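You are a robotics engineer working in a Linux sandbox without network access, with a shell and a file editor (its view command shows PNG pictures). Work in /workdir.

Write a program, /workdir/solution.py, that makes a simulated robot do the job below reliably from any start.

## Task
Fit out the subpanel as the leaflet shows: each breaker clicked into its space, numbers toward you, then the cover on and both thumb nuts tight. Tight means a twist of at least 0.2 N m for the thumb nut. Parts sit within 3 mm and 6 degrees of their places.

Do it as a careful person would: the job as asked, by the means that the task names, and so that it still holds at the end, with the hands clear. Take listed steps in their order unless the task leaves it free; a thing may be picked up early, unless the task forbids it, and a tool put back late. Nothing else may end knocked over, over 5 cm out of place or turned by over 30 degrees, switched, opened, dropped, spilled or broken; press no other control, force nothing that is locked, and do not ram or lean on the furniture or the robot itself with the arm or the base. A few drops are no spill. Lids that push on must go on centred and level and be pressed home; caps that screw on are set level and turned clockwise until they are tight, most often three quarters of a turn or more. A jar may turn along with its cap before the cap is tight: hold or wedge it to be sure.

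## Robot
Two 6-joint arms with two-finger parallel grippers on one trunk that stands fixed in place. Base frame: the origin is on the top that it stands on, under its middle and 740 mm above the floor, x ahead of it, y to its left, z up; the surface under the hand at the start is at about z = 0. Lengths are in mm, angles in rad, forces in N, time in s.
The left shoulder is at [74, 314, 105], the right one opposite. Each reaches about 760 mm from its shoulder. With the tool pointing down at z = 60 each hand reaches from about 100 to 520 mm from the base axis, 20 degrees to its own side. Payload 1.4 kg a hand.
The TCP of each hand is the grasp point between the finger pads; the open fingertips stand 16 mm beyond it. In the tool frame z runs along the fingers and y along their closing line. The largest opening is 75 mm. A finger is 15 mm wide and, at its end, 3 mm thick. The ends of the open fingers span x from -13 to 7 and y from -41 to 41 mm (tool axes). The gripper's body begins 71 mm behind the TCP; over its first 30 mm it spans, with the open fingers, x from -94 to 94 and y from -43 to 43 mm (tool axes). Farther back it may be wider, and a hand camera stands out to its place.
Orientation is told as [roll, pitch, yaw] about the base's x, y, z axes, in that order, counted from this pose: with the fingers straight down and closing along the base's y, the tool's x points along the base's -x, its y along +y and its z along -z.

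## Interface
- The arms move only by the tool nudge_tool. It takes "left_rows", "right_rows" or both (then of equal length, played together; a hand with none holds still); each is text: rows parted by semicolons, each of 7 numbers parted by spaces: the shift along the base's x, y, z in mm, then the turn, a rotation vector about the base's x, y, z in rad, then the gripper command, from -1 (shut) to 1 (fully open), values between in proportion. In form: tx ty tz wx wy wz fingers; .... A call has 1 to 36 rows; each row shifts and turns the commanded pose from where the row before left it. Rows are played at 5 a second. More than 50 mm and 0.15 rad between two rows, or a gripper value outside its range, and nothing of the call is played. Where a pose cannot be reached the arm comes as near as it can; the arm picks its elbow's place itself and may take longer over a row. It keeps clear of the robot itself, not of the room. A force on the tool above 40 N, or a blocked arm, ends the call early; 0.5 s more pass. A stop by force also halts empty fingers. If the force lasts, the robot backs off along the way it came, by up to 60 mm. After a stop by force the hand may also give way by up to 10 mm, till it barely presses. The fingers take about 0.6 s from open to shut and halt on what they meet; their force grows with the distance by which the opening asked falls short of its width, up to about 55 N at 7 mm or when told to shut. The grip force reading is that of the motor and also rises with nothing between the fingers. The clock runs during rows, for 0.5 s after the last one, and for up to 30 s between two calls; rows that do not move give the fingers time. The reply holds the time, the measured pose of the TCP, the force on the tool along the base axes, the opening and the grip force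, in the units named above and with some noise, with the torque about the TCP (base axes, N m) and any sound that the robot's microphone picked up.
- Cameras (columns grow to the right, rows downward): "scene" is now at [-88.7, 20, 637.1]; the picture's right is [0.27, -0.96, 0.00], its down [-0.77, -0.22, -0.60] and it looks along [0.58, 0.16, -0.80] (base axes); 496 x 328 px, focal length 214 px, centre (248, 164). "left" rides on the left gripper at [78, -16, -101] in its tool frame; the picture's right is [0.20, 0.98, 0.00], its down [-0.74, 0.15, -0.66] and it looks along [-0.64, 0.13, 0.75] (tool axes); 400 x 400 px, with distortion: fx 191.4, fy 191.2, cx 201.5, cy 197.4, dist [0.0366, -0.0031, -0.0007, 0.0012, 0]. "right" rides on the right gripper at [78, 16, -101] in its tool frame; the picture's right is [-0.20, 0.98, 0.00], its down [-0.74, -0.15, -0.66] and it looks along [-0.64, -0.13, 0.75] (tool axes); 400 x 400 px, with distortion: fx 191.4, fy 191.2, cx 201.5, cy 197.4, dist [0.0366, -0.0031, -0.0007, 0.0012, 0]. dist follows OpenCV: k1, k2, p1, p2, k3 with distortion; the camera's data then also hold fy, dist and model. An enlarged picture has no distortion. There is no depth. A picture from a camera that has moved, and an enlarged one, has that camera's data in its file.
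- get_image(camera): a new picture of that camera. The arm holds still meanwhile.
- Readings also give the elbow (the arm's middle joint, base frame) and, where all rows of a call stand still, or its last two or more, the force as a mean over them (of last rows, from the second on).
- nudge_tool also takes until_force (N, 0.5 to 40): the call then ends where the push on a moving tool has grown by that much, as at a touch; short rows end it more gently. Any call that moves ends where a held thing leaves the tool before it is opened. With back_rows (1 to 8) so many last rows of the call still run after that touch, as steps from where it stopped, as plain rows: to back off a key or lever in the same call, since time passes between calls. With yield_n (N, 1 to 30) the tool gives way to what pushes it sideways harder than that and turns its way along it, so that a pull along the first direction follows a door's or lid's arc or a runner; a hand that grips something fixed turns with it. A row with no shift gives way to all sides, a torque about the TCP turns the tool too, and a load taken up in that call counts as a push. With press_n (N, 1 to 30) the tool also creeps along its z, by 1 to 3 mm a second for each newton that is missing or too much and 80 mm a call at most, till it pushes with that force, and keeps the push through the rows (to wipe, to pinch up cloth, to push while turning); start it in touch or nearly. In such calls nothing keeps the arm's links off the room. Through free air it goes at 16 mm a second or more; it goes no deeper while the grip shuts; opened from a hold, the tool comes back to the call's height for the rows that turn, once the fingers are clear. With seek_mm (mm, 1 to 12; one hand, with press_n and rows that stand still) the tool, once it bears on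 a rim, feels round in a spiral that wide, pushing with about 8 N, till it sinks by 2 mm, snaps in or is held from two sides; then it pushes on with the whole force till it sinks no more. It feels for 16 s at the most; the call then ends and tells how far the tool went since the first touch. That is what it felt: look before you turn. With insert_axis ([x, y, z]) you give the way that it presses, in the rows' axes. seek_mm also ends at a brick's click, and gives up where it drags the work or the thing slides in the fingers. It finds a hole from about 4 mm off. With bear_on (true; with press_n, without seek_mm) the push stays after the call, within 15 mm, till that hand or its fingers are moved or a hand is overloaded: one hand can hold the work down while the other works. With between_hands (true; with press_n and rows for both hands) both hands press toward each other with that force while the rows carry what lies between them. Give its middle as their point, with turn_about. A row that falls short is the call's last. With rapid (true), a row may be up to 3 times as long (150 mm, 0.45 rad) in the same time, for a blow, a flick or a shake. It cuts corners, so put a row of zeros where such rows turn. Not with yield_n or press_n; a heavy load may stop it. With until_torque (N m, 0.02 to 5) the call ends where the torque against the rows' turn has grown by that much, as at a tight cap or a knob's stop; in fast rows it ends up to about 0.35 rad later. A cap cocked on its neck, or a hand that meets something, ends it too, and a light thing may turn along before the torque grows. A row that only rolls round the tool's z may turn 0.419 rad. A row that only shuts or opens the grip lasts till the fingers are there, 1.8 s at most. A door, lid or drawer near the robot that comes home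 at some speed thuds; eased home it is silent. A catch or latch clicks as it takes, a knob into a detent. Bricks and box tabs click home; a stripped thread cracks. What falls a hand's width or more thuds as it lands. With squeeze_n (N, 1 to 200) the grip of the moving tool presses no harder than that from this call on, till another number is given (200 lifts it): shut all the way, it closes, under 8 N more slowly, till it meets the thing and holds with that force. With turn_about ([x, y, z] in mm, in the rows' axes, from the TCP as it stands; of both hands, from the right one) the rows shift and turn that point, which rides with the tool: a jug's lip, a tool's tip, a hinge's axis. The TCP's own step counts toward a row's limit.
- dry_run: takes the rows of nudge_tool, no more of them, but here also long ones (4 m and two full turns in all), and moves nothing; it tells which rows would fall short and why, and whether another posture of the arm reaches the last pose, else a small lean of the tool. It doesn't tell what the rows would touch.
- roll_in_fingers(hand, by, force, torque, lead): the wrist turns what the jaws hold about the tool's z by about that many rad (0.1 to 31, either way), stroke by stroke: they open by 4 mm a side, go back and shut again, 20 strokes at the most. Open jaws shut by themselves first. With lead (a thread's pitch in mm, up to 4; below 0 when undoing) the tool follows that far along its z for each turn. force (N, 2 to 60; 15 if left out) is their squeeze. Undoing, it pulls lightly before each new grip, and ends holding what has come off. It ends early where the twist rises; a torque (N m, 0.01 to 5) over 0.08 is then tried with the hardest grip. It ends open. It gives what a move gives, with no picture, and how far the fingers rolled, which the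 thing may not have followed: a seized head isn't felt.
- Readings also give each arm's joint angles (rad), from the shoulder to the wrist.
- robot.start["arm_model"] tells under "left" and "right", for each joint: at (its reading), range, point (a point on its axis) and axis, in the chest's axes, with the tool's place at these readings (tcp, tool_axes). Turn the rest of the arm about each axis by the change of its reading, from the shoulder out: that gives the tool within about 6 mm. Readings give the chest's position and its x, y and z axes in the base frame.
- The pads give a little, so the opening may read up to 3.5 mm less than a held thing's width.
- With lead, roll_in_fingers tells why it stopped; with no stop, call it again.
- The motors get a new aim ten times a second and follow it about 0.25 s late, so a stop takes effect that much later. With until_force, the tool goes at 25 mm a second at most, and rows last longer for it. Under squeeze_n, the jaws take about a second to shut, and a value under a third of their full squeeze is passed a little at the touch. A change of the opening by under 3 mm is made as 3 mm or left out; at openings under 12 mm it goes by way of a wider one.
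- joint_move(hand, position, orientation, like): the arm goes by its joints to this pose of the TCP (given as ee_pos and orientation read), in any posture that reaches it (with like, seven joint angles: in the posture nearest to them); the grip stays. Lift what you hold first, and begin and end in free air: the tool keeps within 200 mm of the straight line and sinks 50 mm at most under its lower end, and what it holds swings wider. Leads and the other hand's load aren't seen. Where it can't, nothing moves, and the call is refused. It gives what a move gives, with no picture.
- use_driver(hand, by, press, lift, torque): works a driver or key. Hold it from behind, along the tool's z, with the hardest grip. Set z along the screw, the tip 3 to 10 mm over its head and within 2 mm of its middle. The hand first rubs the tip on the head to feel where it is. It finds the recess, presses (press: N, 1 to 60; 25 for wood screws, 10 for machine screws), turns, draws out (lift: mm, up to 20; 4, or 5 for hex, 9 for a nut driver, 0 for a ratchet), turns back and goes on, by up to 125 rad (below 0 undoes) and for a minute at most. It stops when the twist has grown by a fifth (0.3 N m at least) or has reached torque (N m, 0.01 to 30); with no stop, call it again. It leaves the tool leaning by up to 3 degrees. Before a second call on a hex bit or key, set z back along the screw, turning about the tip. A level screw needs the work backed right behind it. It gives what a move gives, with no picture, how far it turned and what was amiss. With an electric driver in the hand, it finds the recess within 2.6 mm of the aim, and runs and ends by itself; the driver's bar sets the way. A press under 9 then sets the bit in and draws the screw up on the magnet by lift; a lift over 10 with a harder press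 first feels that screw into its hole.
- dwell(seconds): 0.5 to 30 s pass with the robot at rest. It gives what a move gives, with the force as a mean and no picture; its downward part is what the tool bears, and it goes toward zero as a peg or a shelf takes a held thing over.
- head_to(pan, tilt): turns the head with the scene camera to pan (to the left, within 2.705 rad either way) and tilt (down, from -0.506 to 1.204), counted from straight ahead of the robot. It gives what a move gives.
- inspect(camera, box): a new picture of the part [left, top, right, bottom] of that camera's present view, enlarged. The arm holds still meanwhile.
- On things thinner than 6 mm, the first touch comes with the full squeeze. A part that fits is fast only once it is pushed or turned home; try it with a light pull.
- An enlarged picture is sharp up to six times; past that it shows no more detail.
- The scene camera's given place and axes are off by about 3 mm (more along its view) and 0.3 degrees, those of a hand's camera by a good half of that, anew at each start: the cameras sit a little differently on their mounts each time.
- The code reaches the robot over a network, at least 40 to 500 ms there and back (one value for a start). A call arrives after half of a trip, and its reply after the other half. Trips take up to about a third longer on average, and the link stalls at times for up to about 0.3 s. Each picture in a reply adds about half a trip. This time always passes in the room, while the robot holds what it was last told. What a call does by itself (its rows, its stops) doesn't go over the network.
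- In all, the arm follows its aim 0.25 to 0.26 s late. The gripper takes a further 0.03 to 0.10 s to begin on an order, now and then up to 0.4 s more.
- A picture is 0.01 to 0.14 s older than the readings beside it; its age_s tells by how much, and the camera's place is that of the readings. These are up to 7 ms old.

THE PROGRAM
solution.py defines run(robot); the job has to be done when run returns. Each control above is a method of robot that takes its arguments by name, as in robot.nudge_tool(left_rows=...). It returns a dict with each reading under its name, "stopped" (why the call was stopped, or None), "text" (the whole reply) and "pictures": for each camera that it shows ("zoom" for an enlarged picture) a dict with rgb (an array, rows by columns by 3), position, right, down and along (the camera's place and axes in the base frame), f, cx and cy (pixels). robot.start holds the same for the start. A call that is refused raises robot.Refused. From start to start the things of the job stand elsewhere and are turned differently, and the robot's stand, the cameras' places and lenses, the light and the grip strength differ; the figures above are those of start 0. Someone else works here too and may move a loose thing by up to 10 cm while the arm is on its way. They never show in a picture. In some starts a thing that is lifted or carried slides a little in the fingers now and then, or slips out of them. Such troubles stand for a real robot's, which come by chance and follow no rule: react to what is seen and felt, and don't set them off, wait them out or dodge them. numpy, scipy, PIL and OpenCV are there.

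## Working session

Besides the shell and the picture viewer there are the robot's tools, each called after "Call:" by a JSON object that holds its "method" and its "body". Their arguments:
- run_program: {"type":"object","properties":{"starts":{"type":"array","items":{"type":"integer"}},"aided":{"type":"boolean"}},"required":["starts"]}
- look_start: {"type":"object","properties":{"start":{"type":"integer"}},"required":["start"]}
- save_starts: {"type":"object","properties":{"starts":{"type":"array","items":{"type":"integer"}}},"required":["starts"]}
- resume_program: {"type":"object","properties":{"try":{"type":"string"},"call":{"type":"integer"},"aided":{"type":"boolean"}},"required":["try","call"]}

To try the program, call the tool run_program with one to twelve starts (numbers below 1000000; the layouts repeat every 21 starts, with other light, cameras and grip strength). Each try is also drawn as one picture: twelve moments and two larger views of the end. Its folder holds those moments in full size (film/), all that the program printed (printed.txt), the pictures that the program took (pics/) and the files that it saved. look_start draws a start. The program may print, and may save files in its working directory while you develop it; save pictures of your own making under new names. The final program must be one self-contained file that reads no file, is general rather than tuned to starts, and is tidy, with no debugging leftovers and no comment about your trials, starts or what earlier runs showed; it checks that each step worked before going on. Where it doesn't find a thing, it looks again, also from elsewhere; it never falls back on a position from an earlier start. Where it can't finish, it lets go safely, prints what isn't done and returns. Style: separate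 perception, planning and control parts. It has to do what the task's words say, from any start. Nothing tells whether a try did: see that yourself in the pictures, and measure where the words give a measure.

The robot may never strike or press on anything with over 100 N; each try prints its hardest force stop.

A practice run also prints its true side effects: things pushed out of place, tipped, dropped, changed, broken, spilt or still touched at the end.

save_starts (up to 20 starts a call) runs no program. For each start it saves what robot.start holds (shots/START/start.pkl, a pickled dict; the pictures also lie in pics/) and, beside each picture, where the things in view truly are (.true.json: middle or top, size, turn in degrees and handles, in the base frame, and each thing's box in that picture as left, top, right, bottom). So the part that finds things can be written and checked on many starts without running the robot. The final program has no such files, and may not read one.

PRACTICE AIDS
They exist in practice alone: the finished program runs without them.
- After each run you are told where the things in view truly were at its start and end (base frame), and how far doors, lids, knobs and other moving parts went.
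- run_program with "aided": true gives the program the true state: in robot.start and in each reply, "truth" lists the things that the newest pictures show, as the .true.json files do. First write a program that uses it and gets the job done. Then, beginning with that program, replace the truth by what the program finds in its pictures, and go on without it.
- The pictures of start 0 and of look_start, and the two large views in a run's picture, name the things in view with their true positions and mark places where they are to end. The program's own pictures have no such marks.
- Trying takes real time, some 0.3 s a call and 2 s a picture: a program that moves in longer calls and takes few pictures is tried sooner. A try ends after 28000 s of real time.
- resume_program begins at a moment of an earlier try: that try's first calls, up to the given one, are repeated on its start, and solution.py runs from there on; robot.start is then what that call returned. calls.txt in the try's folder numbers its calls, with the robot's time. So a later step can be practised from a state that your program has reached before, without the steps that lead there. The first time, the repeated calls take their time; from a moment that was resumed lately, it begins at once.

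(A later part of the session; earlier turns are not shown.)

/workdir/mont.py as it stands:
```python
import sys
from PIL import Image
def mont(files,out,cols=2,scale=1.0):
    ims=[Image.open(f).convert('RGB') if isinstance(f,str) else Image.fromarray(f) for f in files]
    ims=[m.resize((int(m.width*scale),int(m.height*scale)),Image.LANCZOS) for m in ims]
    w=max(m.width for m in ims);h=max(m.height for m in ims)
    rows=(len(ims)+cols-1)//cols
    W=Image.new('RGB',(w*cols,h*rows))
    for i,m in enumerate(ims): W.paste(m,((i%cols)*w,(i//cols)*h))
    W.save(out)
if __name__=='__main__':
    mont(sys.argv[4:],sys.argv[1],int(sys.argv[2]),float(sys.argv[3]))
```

```bash
cd /workdir; cat src/eyes.py src/plan.py
```

```text
KINDS = ["leaflet", "panel", "cover", "green", "red", "red", "blue", "blue", "yellow", "white", "nut", "nut"]


class Thing:
    """Something on the table: its pose, how many mm that may be off, and whether it sits in the panel."""

    def __init__(self, kind, T, doubt):
        self.kind, self.T, self.doubt, self.fitted = kind, T, doubt, False


def level(T):
    return flat_pose(*T[:2, 3], yaw_of(T))


class Eyes:
    """Keeps the list of the things on the table true to what the cameras see."""

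    def __init__(self, robot, arms):
        self.robot, self.arms, self.things = robot, arms, []

    @property
    def arm(self):
        return self.arms[0]

    def all(self, kind):
        return [thing for thing in self.things if thing.kind == kind]

    def missing(self):
        return [kind for i, kind in enumerate(KINDS) if KINDS[:i].count(kind) >= len(self.all(kind))]

    def scene(self, without=()):
        return [(SOLIDS[thing.kind], thing.T) for thing in self.things if thing not in without]

    def prepared(self, view):
        view.shades = shades(view.blurred(0.7))
        view.robot = [(MAST, np.eye(4))] + [part for arm in self.arms for part in arm.solids()]
        return view

    def survey(self):
        """Look over the table with the head's camera for the things that are missing. Gives the wide views."""
        wide, near = [], []
        for pan in (0.45, -0.45):
            self.robot.head_to(pan=pan, tilt=0.95)
            wide.append(self.prepared(View(self.robot.get_image(camera="scene")["pictures"]["scene"])))
            w, h = (int(v) for v in wide[-1].size)
            for x, y in ((0, 0), (0.46, 0), (0, 0.46), (0.46, 0.46)):
                part = [int(x * w), int(y * h), int((x + 0.54) * w), int((y + 0.54) * h)]
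                near.append(self.prepared(View(self.robot.inspect(camera="scene", box=part)["pictures"]["zoom"])))
        self.collect(wide, near, 9.0)
        return wide

    def collect(self, wide, near, doubt):
        for kind in self.missing():
            T = find(wide if kind in LARGE else near, kind, self.scene())
            if T is not None:
                self.things.append(Thing(kind, T, doubt))
                print("found", kind, T[:2, 3].round(), round(np.degrees(yaw_of(T))))  #D

    def hand_view(self, points=None, margin=0.0):
        """A picture from the working hand, enlarged round these points if any are given."""
        arm = self.arm
        if points is None:
            return self.prepared(arm.view())
        local = apply(inv(arm.pose() @ arm.camera), points)
        uv, size = arm.lens.pixels(local), arm.lens.size
        low, high = np.clip(uv.min(0), 0, size), np.clip(uv.max(0), 0, size)
        side = np.clip((high - low).max() + 2 * margin * arm.lens.f[0] / max(local[:, 2].min(), 60), 80, size.min())
        corner = np.clip((low + high - side) / 2, 0, size - side)
        return self.prepared(arm.view(np.r_[corner, corner + side]) if side < 0.85 * size.min() else arm.view())

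    def view_of(self, thing):
        corners = np.concatenate([solid.vertices for solid in SOLIDS[thing.kind]])
        return self.hand_view(apply(thing.T, corners), 8 + 2 * thing.doubt)

    def fit(self, view, thing, cov, held=None):
        """A standing thing's pose in a view of the hand, in which all the table may seem a little shifted."""
        riders = [other for other in self.things if other.fitted and thing.kind == "panel"]
        solids = SOLIDS[thing.kind] + [s.moved(inv(thing.T) @ rider.T) for rider in riders for s in SOLIDS[rider.kind]]
        rest = self.scene([thing, held] + riders) + [(TABLE, np.eye(4))]
        in_hand = [] if held is None else [(SOLIDS[held.kind], held.T)]
        cov = cov + carried(self.arm.doubt(), inv(self.arm.pose()) @ thing.T)
        return locate([view], solids, thing.T, cov,
                      lambda T: [(parts, T @ inv(thing.T) @ S) for parts, S in rest] + view.robot + in_hand)

    def confirm(self, view, thing):
        """The fit of a loose thing near where it was last seen, and whether it is to be believed."""
        fit = self.fit(view, thing, resting(thing.doubt, 0.6 * thing.doubt))
        others = self.scene([thing]) + view.robot
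        return fit, fit.count > 12 and fit.support > 0.45 and likeness(view, thing.kind, fit.T, others) > 0.25

    def look_at(self, thing):
        """Look at a loose thing and what lies round it. Gives its pose as the hand sees it, or None if it has gone."""
        view = self.view_of(thing)
        fit, there = self.confirm(view, thing)
        print("look", thing.kind, round(fit.support, 2), fit.count, there, dg(twist_between(thing.T, fit.T)))  #D
        if there and thing.kind != "nut":
            T = fit.T @ flat_pose(0, 0, np.pi)
            others = self.scene([thing]) + view.robot + [(TABLE, fit.T)]
            turned = settle([view], SOLIDS[thing.kind], T, T, spread(1, 1), lambda _: others, 4.0)
            fit = turned if turned.support > fit.support + 0.04 else fit
            print("   turned", round(turned.support, 2))  #D
        if there:
            thing.T, thing.doubt = level(fit.T), 3.0
        else:
            self.things.remove(thing)
        self.look_round(thing)
        return fit.T if there else None

    def look_round(self, known=None):
        """Bring the loose things in the hand's view up to date, and seek the missing ones in it."""
        view = self.hand_view()
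        for thing in list(self.things):
            near = np.linalg.norm(thing.T[:3, 3] - self.arm.pose()[:3, 3]) < 260
            if near and thing is not known and thing.kind in GRIPS and not thing.fitted:
                fit, there = self.confirm(view, thing)
                if there and fit.count > 25:
                    thing.T, thing.doubt = level(fit.T), min(thing.doubt, 5.0)
                elif fit.count > 50 and fit.support < 0.3:
                    print("gone", thing.kind, round(fit.support, 2), fit.count)  #D
                    self.things.remove(thing)
        self.collect([view], [view], 6.0)

    def sight_panel(self, view, held=None):
        """The panel's pose as the hand sees it, or None. It is the mark from which the arm learns its own errors."""
        panel, arm = self.all("panel")[0], self.arm
        fit = self.fit(view, panel, resting(0.3, 0.1), held)
        print("panel", round(fit.support, 2), fit.count, dg(twist_between(panel.T, fit.T)))  #D
        if fit.support < 0.4 or fit.count < 60:
            return None
        seen = inv(arm.pose()) @ fit.T
        arm.learn(panel.T @ inv(seen), carried(fit.cov, inv(seen)))
        view.T = arm.pose() @ arm.camera
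        return arm.pose() @ seen

    def sight_stud(self, view, foot, held):
        """Where a stud stands that was expected at the pose foot (on the table beneath it)."""
        others = self.scene(self.all("panel") + [held]) + view.robot + [(SOLIDS[held.kind], held.T)]
        fit = locate([view], stud_solids(), foot, spread([1, 1, 0.1], 0.01), lambda _: others)
        print("stud", round(fit.support, 2), fit.count, dg(twist_between(foot, fit.T)))  #D
        return fit.T if fit.support > 0.5 and fit.count > 15 else foot

    def look_at_nut(self, nut, T):
        """The pose of a nut on its stud, expected at T, or None if it isn't there."""
        nut.T, nut.doubt = T, 3.0
        view = self.view_of(nut)
        fit = self.fit(view, nut, spread([1.5, 1.5, 2], 0.1))
        print("nut", round(fit.support, 2), fit.count, dg(twist_between(T, fit.T)))  #D
        return fit.T if fit.support > 0.45 and fit.count > 20 else None

    def in_hand(self, view, thing, held, cov):
        """The pose of a held thing in the tool's frame, or None if it isn't seen there."""
        tool = self.arm.pose()
        others = self.scene([thing]) + [(gripper_solids(self.arm.gap), tool), (TABLE, np.eye(4))]
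        fit = locate([view], SOLIDS[thing.kind], tool @ held, cov, lambda _: others)
        print("in hand", round(fit.support, 2), fit.count, dg(twist_between(tool @ held, fit.T)))  #D
        return inv(tool) @ fit.T if fit.support > 0.35 and fit.count > 20 else None
from itertools import islice


def breaker_hulls(colour):
    w = 24.8 if colour == "green" else 12.2
    return [box((-w, w), (-38, 38), (0, SHOULDER_Z), None), box((-w, w), (-22, 22), (SHOULDER_Z, 71), None)]


def panel_hulls():
    hulls = [box((-155, 155), (-107, 107), (0, 18), None), box((-135, 135), (-95, 95), (18, 43), None)]
    for s in (-1, 1):
        hulls += [box((s * 132, s * 135), (-95, 95), (18, RIM_Z), None), box((-135, 135), (s * 92, s * 95), (18, RIM_Z), None)]
    return hulls + [box((x - r, x + r), (y - r, y + r), (18, z), None) for x, y in STUDS for r, z in ((8, RIM_Z), (3, STUD_Z))]


HULLS = {"panel": panel_hulls(),
         "cover": [box((-135, 135), (-95, 95), (0, 3), None), box((-106, 106), (-27, 27), (3, 21), None)],
         "nut": [cylinder(0, 0, 13, (0, 16), None, 8)],
         "leaflet": [Solid([(x, y, z) for x in (-212, 212) for y, z in ((-97, 0), (110, 0), (50, 267), (60, 267))], None)],
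         **{colour: breaker_hulls(colour) for colour in PAINT}}
FINGERTIP = np.array([(-7, 0, 17.5), (5, 0, 17.5), (7, 0, 5), (-13, 0, 5)])
PAD = np.array([-1.0, 0.0, 10.0])
TURNS = np.arange(12) * np.pi / 6


def load_balls(kind):
    """Balls (x, y, z, radius) that stand for a carried thing, in its own frame."""
    if kind == "cover":
        return np.array([(x, y, 1.5, 1.5) for x in np.linspace(-135, 135, 12) for y in np.linspace(-95, 95, 9)])
    if kind == "nut":
        return np.array([(x, y, 5, 5) for x in (-7, 7) for y in (-7, 7)])
    w = 19 if kind == "green" else 6
    return np.array([(x, y, z, 6) for x in (-w, 0, w) for y in (-33, -11, 11, 33) for z in (6, 23, 40)])


def hand_balls(gap, camera):
    """Balls (x, y, z, radius) that cover the gripper and its camera, in the tool frame."""
    finger = [(3, 2, 14, 2.5), (-5, 2, 14, 2.5), (4, 3, 5, 3.5), (-10, 3, 5, 4), (2, 4, -8, 5), (-17, 5, -8, 6),
              (0, 7, -24, 8), (-26, 8, -24, 9), (-3, 10, -42, 11), (-25, 10, -42, 11), (-46, 10, -42, 11)]
    finger += [(x, 13, -62, 14) for x in (-6, -31, -56, -81)]
    balls = [(x, s * (gap / 2 + y), z, r) for x, y, z, r in finger for s in (-1, 1)]
    balls += [(x, y, -87, 18) for x in (-77, -44, -11) for y in (-27, 0, 27)]
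    balls += [(-44, 0, z, 33) for z in (-115, -145)]
    balls += [(*(camera + [6, 0, -8]), 17.5)] + [(x, camera[1] * x / 84, x / 5 - 128, 7) for x in (5, 25, 45, 62)]
    return np.array(balls, float)


class Grip:
    """A way to take a thing. T: the tool's pose in the thing's frame; held: the same once the pads have squared it.
    Steady grips are those with which the thing may be fitted."""

    def __init__(self, turn, lean, floor, width, at=(0.0, 0.0), skew=0.0, cost=0.0, steady=False):
        R = rot(UP * turn) @ rot([0, lean, 0]) @ np.diag([1.0, -1.0, -1.0])
        self.tip = FINGERTIP[(FINGERTIP @ R[2]).argmin()]
        pad = np.array([*at, floor - (self.tip - PAD) @ R[2]])
        self.held = pose(R, pad - R @ PAD)
        self.T = pose(None, pad) @ flat_pose(0, 0, skew) @ pose(None, -pad) @ self.held
        self.width, self.opening = width, min(width + 22 + 70 * abs(skew), FULL_GAP)
        self.cost, self.steady = cost + abs(lean - 0.14) + abs(skew), steady


def grips_for(kind):
    """A breaker is held off its middle, so that the fingers stay clear of its neighbour in the panel."""
    upright, leaning = np.arange(-0.12, 0.4, 0.1), np.r_[np.arange(0.48, 1.0, 0.1), np.arange(1.04, 1.3, 0.05)]
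    if kind == "cover":
        grips = [Grip(turn, lean, 4.0, 53, steady=lean < 0.4) for turn in (0, np.pi) for lean in [*upright, *leaning[:3]]]
    elif kind == "nut":
        grips = [Grip(turn, lean, 4.0, 25, steady=lean < 0.4) for turn in TURNS for lean in [*upright, *leaning[:4]]]
    else:
        grips = [Grip(turn, lean, SHOULDER_Z + 1.2, 44, (3, 0), steady=True) for turn in (0, np.pi) for lean in upright]
        grips += [Grip(turn, lean, SHOULDER_Z + 0.8, 44, skew=skew, cost=0.25 + 2 * abs(skew))
                  for turn in (0, np.pi) for lean in [*upright, *leaning] for skew in (0, -0.2, 0.2, -0.35, 0.35)]
        grips += [Grip(turn, lean, floor, 49.4 if kind == "green" else 24, (0, y), skew, 0.15 + abs(y) / 100)
                  for turn in (np.pi / 2, -np.pi / 2) for lean in [*upright, *leaning]
                  for skew in (0, -0.25, 0.25, -0.5, 0.5, -0.7, 0.7)
                  for y, floor in ((0, 40), (0, 49), (12, 47), (-12, 47), (25, 30), (-25, 30))]
    return sorted(grips, key=lambda grip: grip.cost)


def dragged(T, point, way, length, swing):
    """The poses that the cover passes when a fingertip on this point of it is drawn along a way (a unit vector)."""
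    gyration, step, poses = 88.0, 10.0, [T]
    while len(poses) <= length / step:
        lever = T[:2, :2] @ point
        turn = swing * step * (lever[0] * way[1] - lever[1] * way[0]) / (gyration ** 2 + lever @ lever)
        turned = flat_pose(0, 0, yaw_of(T) + turn)
        T = pose(turned[:3, :3], np.r_[T[:2, 3] + lever + step * way - turned[:2, :2] @ point, 0])
        poses.append(T)
    return np.array(poses)


GRIPS = {kind: grips_for(kind) for kind in ("cover", "nut", *PAINT)}
TWISTING = [Grip(0, lean, 5.0, 25) for lean in (0.24, 0.34, 0.12, 0.44, 0.0)]


class Obstacles:
    """The convex solids of a scene, for telling distances quickly."""

    def __init__(self, scene):
        planes = [solid.planes @ inv(T) for solids, T in scene for solid in solids]
        self.planes, self.starts = np.concatenate(planes), np.cumsum([0] + [len(p) for p in planes[:-1]])

    def apart(self, points):
        """About how far each point is from the nearest solid; never more than it truly is."""
        return np.maximum.reduceat(points @ self.planes[:, :3].T + self.planes[:, 3], self.starts, axis=-1).min(-1)


class Planner:
    """Grips, free spots and free ways for one arm among the things on the table."""

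    def __init__(self, arm, idle, things):
        self.arm, self.things = arm, things
        p = arm.kin.points
        wrist = apply(arm.kin.tool, arm.kin.wrist)
        self.arm_balls = [(2, np.array([(*(p[2] + (p[3] - p[2]) * s), 38) for s in (0.2, 0.4, 0.6, 0.8, 1)])),
                          (3, np.array([(*wrist, 42), (*(wrist + (p[4] - wrist) * 1.4), 36)]))]
        self.fixed = [(MAST, np.eye(4)), (FOOT, pose(None, arm.kin.base))] + idle.solids()
        self.table = None

    def obstacles(self, ignore=()):
        return Obstacles(self.fixed + [(HULLS[thing.kind], thing.T) for thing in self.things if thing not in ignore])

    def clearance(self, path, gap, obstacles, load=None, tips=True, table=True):
        """For each set of link angles, the least distance from the arm, hand and load to anything."""
        arm, q = self.arm, np.atleast_2d(path)
        links, tool = pose(None, arm.errors[6:9]) @ arm.kin.links(q + arm.errors[:6]), arm.pose(q)
        hand = hand_balls(gap, arm.camera[:3, 3])
        groups = [(tool, hand if tips else hand[hand[:, 2] < -15])] + [(links[:, j], b) for j, b in self.arm_balls]
        if load is not None:
            groups.append((tool @ load[1], load_balls(load[0])))
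        centres = np.concatenate([b[:, :3] @ T[:, :3, :3].transpose(0, 2, 1) + T[:, None, :3, 3] for T, b in groups], 1)
        radii = np.concatenate([b[:, 3] for _, b in groups])
        return (np.minimum(obstacles.apart(centres), centres[..., 2] if table else np.inf) - radii).min(1)

    def reach(self, T, most=1.3):
        """Link angles for the tool pose, leaning outward as little as its reach demands."""
        out = unit((T[:3, 3] - self.arm.kin.base) * [1, 1, 0])
        for lean in np.arange(0, most + 0.01, 0.04):
            q, margin = self.arm.solve(pose(rot(np.cross(out, UP) * lean) @ T[:3, :3], T[:3, 3]))
            if margin > 0.04:
                return q
        return None

    def above(self, T, height):
        """The tool pose from which to come down to T: higher by so much, and drawn in or leant as its reach demands."""
        out = unit((T[:3, 3] - self.arm.kin.base) * [1, 1, 0])
        for lean, back in ((0, 0), (0, 0.3), (0.1, 0), (0.2, 0), (0.1, 0.5), (0.3, 0.3)):
            raised = pose(rot(np.cross(out, UP) * lean) @ T[:3, :3], T[:3, 3] + height * (UP - back * out))
            if self.arm.solve(raised)[1] > 0.04:
                return raised
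        return None

    def allows(self, tool, gap, obstacles, rise=15.0, room=6.0):
        """Whether the hand can be at this pose, and go straight up from there."""
        path = []
        for up in (0, rise):
            q, margin = self.arm.solve(pose(None, UP * up) @ tool)
            if margin < 0.05:
                return False
            path.append(q)
        return (self.clearance(path, gap, obstacles, tips=False).min() > room
                and self.clearance(path, gap, obstacles).min() > 0 and self.above(tool, 55) is not None)

    def takes(self, kind, T, grips, obstacles, room=6.0):
        """Those of the grips that the hand can take on a thing that stands at T."""
        own = Obstacles([(HULLS[kind], np.eye(4))])
        for grip in grips:
            if self.allows(T @ grip.T, grip.opening, obstacles, room=room):
                balls = hand_balls(grip.opening, self.arm.camera[:3, 3])
                if (own.apart(apply(grip.T, balls[:, :3])) - balls[:, 3]).min() > -0.5:
                    yield grip

    def on_table(self, xy):
        """How far points lie inside the table's outline."""
        return -(xy @ self.table[:, :2].T + self.table[:, 2]).max(-1)

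    def spots(self, thing, goal_yaw):
        """Free places on the table to which a thing could be moved, the handiest first."""
        xy, base, yaw = GRID[::7, ::7].reshape(-1, 2), self.arm.kin.base[:2], yaw_of(thing.T)
        xy = xy[(self.on_table(xy) > (110 if thing.kind == "cover" else 70)) & (np.linalg.norm(xy - base, axis=1) < 620)]
        obstacles, balls, found = self.obstacles([thing]), load_balls(thing.kind), []
        for turn in np.r_[wrap(goal_yaw - yaw) * np.array([0, 0.5, 1]), -0.5, 0.5]:
            for p in xy:
                T = flat_pose(*p, yaw + turn)
                room = (obstacles.apart(apply(T, balls[:, :3])) - balls[:, 3]).min()
                if room > 20:
                    found.append((np.linalg.norm(p - thing.T[:2, 3]) + 60 * abs(wrap(goal_yaw - yaw - turn))
                                  - 4 * min(room, 55) + 2 * abs(np.linalg.norm(p - base) - 380), T))
        return [T for _, T in sorted(found, key=lambda spot: spot[0])]

    def spot_for(self, thing, holds, goal_grips, goal_yaw, suits=lambda T: True):
        """One of the holds (grip, tool pose on the thing) and a spot to put the thing, where a goal grip can follow."""
        obstacles = self.obstacles([thing])
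        for T in self.spots(thing, goal_yaw)[:600] if holds else ():
            grip = next((g for g, held in holds if self.allows(T @ held, g.opening, obstacles, room=8)), None)
            if grip and suits(T) and next(self.takes(thing.kind, T, goal_grips, obstacles, 14), None):
                return grip, T
        return None

    def goal_grips(self, thing, goal):
        """The grips with which a thing can be set at its goal."""
        obstacles = self.obstacles([thing])
        goals = [goal @ flat_pose(0, 0, turn) for turn in (TURNS if thing.kind == "nut" else [0])]
        return [grip for grip in GRIPS[thing.kind]
                if grip.steady and any(self.allows(T @ grip.T, grip.opening, obstacles, 25, 3) for T in goals)]

    def stroke(self, nut, seat, held, gap):
        """The longest clockwise turn that the tool can give a nut round its seat: the nut's poses along it."""
        obstacles, runs = self.obstacles([nut]), [[]]
        poses = [seat @ flat_pose(0, 0, turn) for turn in np.arange(0, 2 * np.pi, 0.1)]
        for T, (q, margin) in sorted(((T, self.arm.solve(T @ held)) for T in poses), key=lambda step: -step[1][0][5]):
            if margin > 0.04 and abs(q[5]) < 1.8 and self.clearance(q, gap, obstacles, tips=False)[0] > 5:
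                runs[-1].append(T)
            else:
                runs.append([])
        return max(runs, key=len)

    def staging(self, thing, goal_grips, goal_yaw, suits=lambda T: True):
        picks = islice(self.takes(thing.kind, thing.T, GRIPS[thing.kind], self.obstacles([thing])), 6)
        return self.spot_for(thing, [(grip, grip.held) for grip in picks], goal_grips, goal_yaw, suits)

    def next_move(self, thing, goal):
        """What to take next, with which grip, and where to put it down on the way (None: carry it to its goal)."""
        grips = self.goal_grips(thing, goal)
        direct = next(self.takes(thing.kind, thing.T, grips, self.obstacles([thing])), None)
        if direct:
            return thing, direct, None
        staged = self.staging(thing, grips, yaw_of(goal))
        if staged:
            return thing, *staged
        loose = [other for other in self.things if other.kind in GRIPS and not other.fitted]
        for grip in islice(self.takes(thing.kind, thing.T, GRIPS[thing.kind], self.obstacles(loose)), 3):
            def clear_of(kind, T):
                return self.allows(thing.T @ grip.T, grip.opening, Obstacles([(HULLS[kind], T)]))

            def well_clear_of(kind, T):
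                q = self.arm.solve(thing.T @ grip.T)[0]
                return self.clearance(q, grip.opening, Obstacles([(HULLS[kind], T)]), table=False)[0] > 30
            for other in loose:
                if other is not thing and not clear_of(other.kind, other.T):
                    steady = [g for g in GRIPS[other.kind] if g.steady]
                    staged = self.staging(other, steady, yaw_of(goal), lambda T: well_clear_of(other.kind, T))
                    if staged:
                        return other, *staged
        return None

    def fingertip_poses(self, point):
        """Tool poses, steepest first, that put the shut fingers' tip on a point."""
        out = point - self.arm.kin.base
        for lean in np.arange(0.1, 1.0, 0.1):
            for roll in (0, 1.5, -1.5, 0.8, -0.8):
                R = rot(UP * np.arctan2(out[1], out[0])) @ rot([0, -lean, 0]) @ TOOL_DOWN @ rot(UP * roll)
                yield pose(R, point - R @ FINGERTIP[(FINGERTIP @ R[2]).argmin()])

    def drag_for(self, cover):
        """A tool pose with its fingertips on the cover, and the shift that best draws the cover within reach."""
        obstacles, with_cover, base = self.obstacles([cover]), self.obstacles(), self.arm.kin.base
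        rim = np.array([(x, y, 2) for x, y, _, _ in load_balls("cover") if abs(x) > 134 or abs(y) > 94])
        at_first = obstacles.apart(apply(cover.T, rim)).min()
        wrists = np.array([apply(Grip(turn, 0.3, 4.0, 53).T, self.arm.kin.wrist) for turn in (0, np.pi)])
        options = []
        for point in np.array([(x, y) for x in (-105, -55, 0, 55, 105) for y in (-63, 63)], float):
            tools = [T for T in self.fingertip_poses(apply(cover.T, [*point, 3.5])) if self.allows(T, 0, with_cover)][:6]
            for angle in np.arange(24) * np.pi / 12 if tools else ():
                way = np.array([np.cos(angle), np.sin(angle)])
                paths = np.array([dragged(cover.T, point, way, 220, swing) for swing in (1.0, 0.6)])
                room = obstacles.apart(rim @ paths[..., :3, :3].swapaxes(-1, -2) + paths[..., None, :3, 3]).min((0, 2))
                fine = (room >= np.minimum(22, at_first - 1 + np.arange(len(room)))) & (self.on_table(paths[0, :, :2, 3]) > 80)
                for n in range(3, len(room) if fine.all() else fine.argmin(), 2):
                    far = np.linalg.norm((apply(paths[0, n], wrists) - base)[:, :2], axis=1).min()
                    options.append((max(far, 400) - 0.7 * min(room[n], 60) + 0.5 * n, tools, np.r_[way * 10 * n, 0]))
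        for _, tools, shift in sorted(options, key=lambda option: option[0]):
            for T in tools:
                if all(self.allows(pose(None, shift * s) @ T, 0, obstacles, room=10) for s in (1, 0.75, 0.5, 0.25)):
                    return T, shift
        return None

    def route(self, start, goal, gap, load=None, ignore=(), room=22.0):
        """Link angles to pass through from start to goal, keeping room round the arm. None: no way found."""
        obstacles, limits = self.obstacles(ignore), self.arm.kin.limits
        ends = np.array([start, goal])
        at_ends = self.clearance(ends, gap, obstacles, load)
        lever = np.array([400, 450, 350, 240, 200, 120])

        def free(a, b):
            path = np.linspace(a, b, int(np.linalg.norm((b - a) * lever) / 14) + 2)
            away = np.linalg.norm((path[:, None] - ends) * lever, axis=2)
            needed = np.minimum(room, (at_ends - 1 + 0.12 * away).min(1))
            return (self.clearance(path, gap, obstacles, load) >= needed).all()

        def lifted(q):
            T = self.arm.pose(q)
            inward = unit((self.arm.kin.base - T[:3, 3]) * [1, 1, 0])
            found = [self.reach(pose(None, UP * up + inward * back) @ T)
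                     for back in (0, 70, 140) for up in (40, 90, 150, 220)]
            return [q] + [v for v in found if v is not None and free(q, v)]

        def length(path):
            return np.linalg.norm(np.diff(path, axis=0) * lever, axis=1).sum()

        if free(start, goal):
            return [goal]
        firsts, lasts = lifted(start), lifted(goal)
        for a, b in sorted(((a, b) for a in firsts for b in lasts), key=lambda v: length([start, *v, goal])):
            if free(a, b):
                return [v for v in (a, b) if v is not start and v is not goal] + [goal]
        random, ways = np.random.default_rng(0), []
        for _ in range(150):
            via = start + (goal - start) * random.uniform() + random.normal(size=6) * [0.15, 0.4, 0.4, 0.4, 0.3, 0.3]
            via = np.clip(via - [0, 0.3, 0, 0, 0, 0], limits[:, 0] + 0.1, limits[:, 1] - 0.1)
            if self.arm.solve(self.arm.pose(via))[1] > 0.05:
                a = next((v for v in firsts if free(v, via)), None)
                b = None if a is None else next((v for v in lasts if free(via, v)), None)
                if b is not None:
                    ways.append([v for v in (a, via, b) if v is not start and v is not goal] + [goal])
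            if len(ways) > 3:
                break
        return min(ways, key=lambda way: length([start] + way), default=None)
```

```bash
cd /workdir; cat src/arm.py src/harness.py; cat dev.py t3.py
```

```text
class Arm:
    """One arm: where its tool truly is, and moves that allow for the friction in its joints."""

    DRAG = np.array([5, 18, 14, 11, 9, 9]) * 1e-3
    PLAY = np.array([2.7, 0, 0, 0, 1.7, 0]) * 1e-3
    STIFFNESS = np.array([80, 80, 80, 10, 10, 10]) * 1e3

    def __init__(self, robot, side):
        self.robot, self.side = robot, side
        self.kin = Kinematics(robot.start["arm_model"][side], np.array(robot.start["chest position"], float))
        self.errors = np.zeros(12)
        self.errors_cov = np.diag([0.008, 0.012, 0.012, 0.045, 0.03, 0.045, 8, 8, 5, 3, 3, 2]) ** 2
        self.q, self.load, self.snaps, self.pops = None, None, 0, 0
        self.read(robot.start)
        self.command, self.opening, self.halt = self.motor.copy(), self.gap, ""
        self.drag = np.array([self.DRAG, self.DRAG])
        self.lens = View(robot.start["pictures"][side])
        self.camera = inv(self.reading) @ self.lens.T
        joints = [*self.kin.points[1:4], apply(self.kin.tool, self.kin.wrist)]
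        self.limbs = [[capsule(a, b, 46)] for a, b in zip(joints, joints[1:])]
        self.wrist = [capsule(self.kin.wrist + [0, 0, 45], self.kin.wrist, 40)]

    def read(self, reply):
        self.reply, side = reply, self.side
        turn = Rotation.from_euler("xyz", reply[side + "_orientation"]).as_matrix()
        self.reading = pose(turn @ TOOL_DOWN, reply[side + "_ee_pos"])
        angles = np.array(reply[side + "_joint angles"])[Kinematics.JOINTS]
        self.motor = np.clip(self.kin.inverse(self.reading)[0], angles - 0.001, angles + 0.001)
        self.q = self.motor if self.q is None else np.clip(self.q, self.motor - self.PLAY, self.motor + self.PLAY)
        self.gap, self.force = reply[side + "_finger_gap"], np.array(reply[side + "_contact_force"])
        self.listen(reply)

    def listen(self, reply):
        """Count the sounds of catches taking hold and letting go."""
        self.snaps += str(reply.get("heard")).count("snap")
        self.pops += str(reply.get("heard")).count("pop")
        if odd(reply): print("   REPLY", odd(reply))  #D

    def pose(self, q=None, errors=None):
        """The tool's true pose at these link angles, as far as the pictures have taught it."""
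        e = self.errors if errors is None else errors
        return pose(None, e[6:9]) @ self.kin.forward((self.q if q is None else q) + e[:6]) @ pose(None, e[9:])

    def solve(self, T):
        """The link angles that truly give this tool pose, and their margin to the arm's limits."""
        e = self.errors
        q, margin = self.kin.inverse(pose(None, -e[6:9]) @ T @ pose(None, -e[9:]))
        q = q - e[:6]
        return q, min(margin, self.kin.margin(q), (q[2] + self.kin.fore_bend - 0.1) / 3)

    def learn(self, tool, cov):
        """Take in that the tool is truly at this pose, known with this covariance."""
        here = self.pose()
        steps = np.diag([1e-4] * 6 + [0.1] * 6)
        H = np.stack([twist_between(here, self.pose(errors=self.errors + d)) / d.sum() for d in steps], 1)
        S = H @ self.errors_cov @ H.T + cov + spread(0.8, 0.25)
        gain = self.errors_cov @ H.T @ np.linalg.inv(S)
        self.errors = self.errors + gain @ twist_between(here, tool)
        self.errors_cov = self.errors_cov - gain @ S @ gain.T

    def doubt(self):
        """The covariance of the tool's pose."""
        here = self.pose()
        steps = np.diag([1e-4] * 6 + [0.1] * 6)
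        H = np.stack([twist_between(here, self.pose(errors=self.errors + d)) / d.sum() for d in steps], 1)
        return H @ self.errors_cov @ H.T + spread(1.5, 0.4)

    def solids(self):
        """The arm's parts as a scene."""
        links = pose(None, self.errors[6:9]) @ self.kin.links(self.q + self.errors[:6])
        return list(zip(self.limbs, links[1:4])) + [(FOOT, pose(None, self.kin.base)),
                                                    (gripper_solids(self.gap) + self.wrist, self.pose())]

    def send(self, commands, **options):
        """Play commanded joint angles, one set a row. Gives whether all were played; if not, halt tells why."""
        grip, self.halt = np.clip(2 * self.opening / FULL_GAP - 1, -1, 1), ""
        for first in range(0, len(commands), 36):
            rows, last = [], self.kin.forward(self.command)
            for q in commands[first:first + 36]:
                T = self.kin.forward(q)
                step = np.r_[T[:3, 3] - last[:3, 3], rotvec(T[:3, :3] @ last[:3, :3].T), grip]
                rows.append(" ".join("%.5f" % value for value in step))
                last, self.command = T, q
            self.read(self.robot.nudge_tool(**{self.side + "_rows": ";".join(rows)}, **options))
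            if self.reply["stopped"] or any("out of reach" in key for key in self.reply):
                self.halt = self.reply["stopped"] or "out of reach"
                self.come_to_rest()
                return False
        return True

    def come_to_rest(self):
        """After a move that was cut short, make the command agree with where the arm is."""
        where = {name: self.reply[f"{self.side}_{key}"]
                 for name, key in (("position", "ee_pos"), ("orientation", "orientation"), ("like", "joint angles"))}
        self.command = self.motor.copy()
        try:
            self.read(self.robot.joint_move(hand=self.side, **where))
        except self.robot.Refused:
            print("   joint_move refused")  #D
            pass

    def bend(self, q, force, point):
        """How far the command has to lie beyond these angles for a point of the tool (tool frame) to exert a force."""
        at = apply(self.kin.forward(q + self.errors[:6]), point)
        return self.kin.jacobian(q + self.errors[:6], at)[:3].T @ force / self.STIFFNESS

    def sag(self, q):
        """The bend that bears the load (its weight and its middle in the tool frame)."""
        return np.zeros(6) if self.load is None else self.bend(q, UP * self.load[0], self.load[1])

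    def press(self, force, point, rows=4):
        """Push with a point of the tool from where the arm is."""
        self.send(list(np.linspace(self.command, self.motor + self.bend(self.q, force, point), rows + 1)[1:]))

    def lead(self, way):
        return (self.PLAY + np.where(way > 0, self.drag[0], self.drag[1])) * np.sign(way)

    def follow(self, path, speed=30.0, rest=1, push=None, **options):
        """Go through link angles at about so many mm a row, leading each joint by its friction."""
        commands, at = [], self.q
        lead = np.clip(self.command - self.q - self.sag(self.q), self.lead(-np.ones(6)), self.lead(np.ones(6)))
        for goal in path:
            lead = np.where(np.abs(goal - at) > 0.0015, self.lead(goal - at), lead)
            start = commands[-1] if commands else self.command
            bend = self.sag(goal) if push is None else self.bend(goal, *push)
            end = np.clip(goal + lead + bend, self.kin.limits[:, 0] + 0.004, self.kin.limits[:, 1] - 0.004)
            T = self.kin.forward(np.linspace(start, end, 9))
            shift = np.linalg.norm(np.diff(T[:, :3, 3], axis=0), axis=1).max() * 8
            turn = max(np.linalg.norm(rotvec(a[:3, :3] @ b[:3, :3].T)) for a, b in zip(T, T[1:])) * 8
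            count = int(max(shift / speed, turn / min(0.12, speed / 120), np.abs(end - start).max() / 0.15)) + 1
            commands += list(np.linspace(start, end, count + 1)[1:])
            at, self.q = goal, goal
        return self.send(commands + commands[-1:] * rest, **options)

    def settle(self, T, point=(0, 0, 0), tolerance=0.6, tries=6):
        """Bring a point of the tool (tool frame) to where the pose T has it. Gives what is left of the error."""
        scale = np.array([1, 1, 0.5, 60, 60, 60])
        for attempt in range(tries + 1):
            here = self.pose()
            error = np.r_[apply(T, point) - apply(here, point), rotvec(T[:3, :3] @ here[:3, :3].T)]
            if np.linalg.norm(error * scale) < tolerance or attempt == tries:
                return error
            J = self.kin.jacobian(self.q + self.errors[:6], apply(here, point) - self.errors[6:9]) * scale[:, None]
            step = self.best_step(J, error * scale)
            if not step.any():
                return error
            goal, before = self.q + step, self.q
            if not self.follow([goal], rest=2):
                return error
            for j in np.flatnonzero(step):
                way = int(step[j] < 0)
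                short = (goal[j] - self.q[j]) * np.sign(step[j])
                stuck = abs(self.q[j] - before[j]) < 0.001
                self.drag[way, j] = np.clip(self.drag[way, j] + (0.8 if stuck else 0.5) * short,
                                            0.2 * self.DRAG[j], 2.5 * self.DRAG[j])

    @staticmethod
    def best_step(J, error):
        """The joint step that mends an error with the fewest joints, since each one that moves adds its own jerk."""
        jerk = np.linalg.norm(J, axis=0) * 0.0015
        best, least = np.zeros(6), error @ error
        for mask in range(1, 64):
            used = [j for j in range(6) if mask >> j & 1]
            step = np.zeros(6)
            step[used] = np.linalg.lstsq(J[:, used], error, rcond=None)[0]
            cost = np.sum((J @ step - error) ** 2) + np.sum(jerk[used] ** 2)
            if cost < least and np.abs(step[used]).min() > 0.0016:
                best, least = step, cost
        return best

    def line(self, T, start=None, spacing=8.0):
        """Link angles along the straight way to a tool pose, or None where that leaves the arm's reach."""
        start = self.pose() if start is None else start
        shift, turn = T[:3, 3] - start[:3, 3], rotvec(T[:3, :3] @ start[:3, :3].T)
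        count = int(max(np.linalg.norm(shift) / spacing, np.linalg.norm(turn) / 0.08)) + 1
        solved = [self.solve(pose(rot(turn * s) @ start[:3, :3], start[:3, 3] + shift * s))
                  for s in np.arange(1, count + 1) / count]
        return [q for q, _ in solved] if min(margin for _, margin in solved) > 0 else None

    def open_to(self, gap, rows=3, **options):
        self.opening = gap
        self.send([self.command] * rows, **options)

    def view(self, box=None):
        """A picture from the hand's camera, placed where the tool truly is."""
        if box is None:
            reply = self.robot.get_image(camera=self.side)
        else:
            reply = self.robot.inspect(camera=self.side, box=[int(v) for v in box])
        self.listen(reply)
        view = View(reply["pictures"][self.side if box is None else "zoom"])
        view.T = self.pose() @ self.camera
        return view


# ---- development harness ----
import pickle, base64, zlib, traceback
RESUME = None
EXPERIMENT = None
class Counted:
    def __init__(self, robot, start, n):
        self._r, self.start, self.n, self.Refused = robot, start, n, robot.Refused
    def __getattr__(self, name):
        f = getattr(self._r, name)
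        def call(**kw):
            reply = f(**kw)
            self.n += 1
            self.t = reply.get("time_s")
            return reply
        return call
ARM_KEYS = "errors errors_cov q command opening drag load snaps pops".split()
def mark(job, name):
    r = job.eyes.robot
    if not isinstance(r, Counted): return
    h = job.hand
    st = dict(n=r.n, start={k: v for k, v in r.start.items() if k != 'pictures'}, done=job.done, side=job.arm.side, table=job.planner.table,
              things=[dict(t.__dict__) for t in job.eyes.things],
              arms={a.side: {k: getattr(a, k) for k in ARM_KEYS} for a in job.arms},
              hand=None if h.thing is None else (job.eyes.things.index(h.thing), GRIPS[h.thing.kind].index(h.grip), h.held))
    st['start']['pictures'] = {k: dict(v, rgb=np.zeros(v['rgb'].shape, np.uint8)) for k, v in r.start['pictures'].items()}
    open(f"state_{name}_{r.n}.pkl", "wb").write(zlib.compress(pickle.dumps(st)))
def restore(robot, st):
    job = Job(Counted(robot, st['start'], st['n']))
    job.arms.sort(key=lambda a: a.side != st['side'])
    for d in st['things']:
        t = Thing(d['kind'], d['T'], d['doubt']); t.__dict__.update(d); job.eyes.things.append(t)
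    for a in job.arms:
        a.__dict__.update(st['arms'][a.side]); a.read(robot.start)
    job.planner = Planner(*job.arms, job.eyes.things); job.planner.table = st['table']
    job.hand = Hand(job.arm, job.eyes, job.planner); job.done = st['done']
    if st['hand']:
        i, g, held = st['hand']; h = job.hand
        h.thing, h.held = job.eyes.things[i], held; h.grip = GRIPS[h.thing.kind][g]
    return job
def run(robot):
    job = Job(Counted(robot, robot.start, 0)) if RESUME is None else restore(robot, pickle.loads(zlib.decompress(base64.b64decode(RESUME))))
    try:
        job.carry_out() if EXPERIMENT is None else EXPERIMENT(job)
    except Exception:
        print(traceback.format_exc())
import json, glob, pickle, os, sys
from PIL import Image
def load_src(*names):
    for n in names: exec(compile(open(f'/workdir/src/{n}.py').read(),f'src/{n}.py','exec'),globals())
load_src('kin','cam')

from mont import mont
def lv(path):
    d=json.load(open(path.replace('.png','.json'))); d['rgb']=np.array(Image.open(path).convert('RGB')); return View(d)
def truth(s):
    out={}
    for t in json.load(open(f'/workdir/shots/{s%21}/pics/000_scene.true.json'))['things']:
        out.setdefault(t['name'],[]).append(flat_pose(t['centre'][0],t['centre'][1],np.radians(t['yaw'])))
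    return out
def ortho(v,T,z,xr,yr,k=3,grid=20):
    xs=np.arange(xr[0],xr[1],1/k); ys=np.arange(yr[1],yr[0],-1/k)
    X,Y=np.meshgrid(xs,ys); P=apply(T,np.stack([X,Y,np.full_like(X,z)],-1))
    uv=v.project(P).astype(np.float32)
    im=cv2.remap(v.rgb,uv[...,0],uv[...,1],cv2.INTER_CUBIC)
    if grid:
        for x in range(int(np.ceil(xr[0]/grid))*grid,xr[1],grid):
            c=int((x-xr[0])*k); cv2.line(im,(c,0),(c,8),(0,255,0)); cv2.putText(im,str(x),(c-8,18),0,0.33,(0,255,0))
        for y in range(int(np.ceil(yr[0]/grid))*grid,yr[1],grid):
            c=int((yr[1]-y)*k); cv2.line(im,(0,c),(8,c),(0,255,0)); cv2.putText(im,str(y),(10,c+3),0,0.33,(0,255,0))
    return im
load_src('fit','models','dbg','find','eyes','arm','plan','job','harness')
def draw(v,o,T,k=2,im=None):
    im=cv2.resize(v.rgb,None,fx=k,fy=k,interpolation=cv2.INTER_CUBIC) if im is None else im
    if len(o)==0: return im
    uv=o.project(T)[0]; n,f,w=o.match(T,2.5); miss=np.abs(((f-uv)*n).sum(1))
    for p,a,m in zip(uv,w,miss):
        cv2.circle(im,tuple(np.round(((p+.5)*k-.5)*4).astype(int)),4,(0,255,0) if a>.3 and m<1 else (255,255,0) if a>.3 else (255,0,255),-1,cv2.LINE_AA,2)
    return im
CAM_IN_TOOL={'left':pose(rot(np.radians([-34.4,-27.96,74.7])),(78.0,-16.3,-100.5)),'right':pose(rot(np.radians([-29.53,-36.22,96.83])),(77.6,15.9,-101.4))}
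class Fake:
    class Refused(Exception): pass
    def __init__(s,start): s.start=start
def offline(path):
    st=pickle.loads(zlib.decompress(open(path,'rb').read()))
    job=restore(Fake(st['start']),st)
    for a in job.arms: a.q=st['arms'][a.side]['q']
    job.arm.gap=job.hand.grip.width if job.hand.thing else job.arm.opening
    return job
def at_picture(job,path):
    v=lv(path); a=job.arm
    a.q=a.kin.inverse(v.T@inv(a.camera))[0]; v.T=a.pose()@a.camera
    if job.hand.thing: job.hand.thing.T=a.pose()@job.hand.held
    return job.eyes.prepared(v)
from dev import *
import time
names={'kitchen subpanel':'panel','panel cover':'cover','thumb nut':'nut','subpanel leaflet':'leaflet'}
def err(s,kind,T):
    if T is None: return 'MISSING'
    th=[T for k,v in truth(s).items() for T in v if names.get(k,k.split()[0])==kind]
    e=min((twist_between(TT,T) for TT in th),key=lambda e:np.hypot(*e[:2]))
    return (e[[0,1,5]]*[1,1,57]).round()
if __name__=='__main__':
  for s in map(int,sys.argv[1:]):
    t0=time.time()
    st=pickle.load(open(f'shots/{s}/start.pkl','rb'))
    job=Job(Fake(st)); v=job.eyes.prepared(View(st['pictures']['scene']))
    P=find([v],'panel',[])
    sc=[] if P is None else [(SOLIDS['panel'],P)]
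    L=find_leaflet([v],sc)
    if L is not None: sc.append((SOLIDS['leaflet'],L))
    C=find([v],'cover',sc)
    print(s,err(s,'panel',P),err(s,'leaflet',L),err(s,'cover',C),round(time.time()-t0))
```

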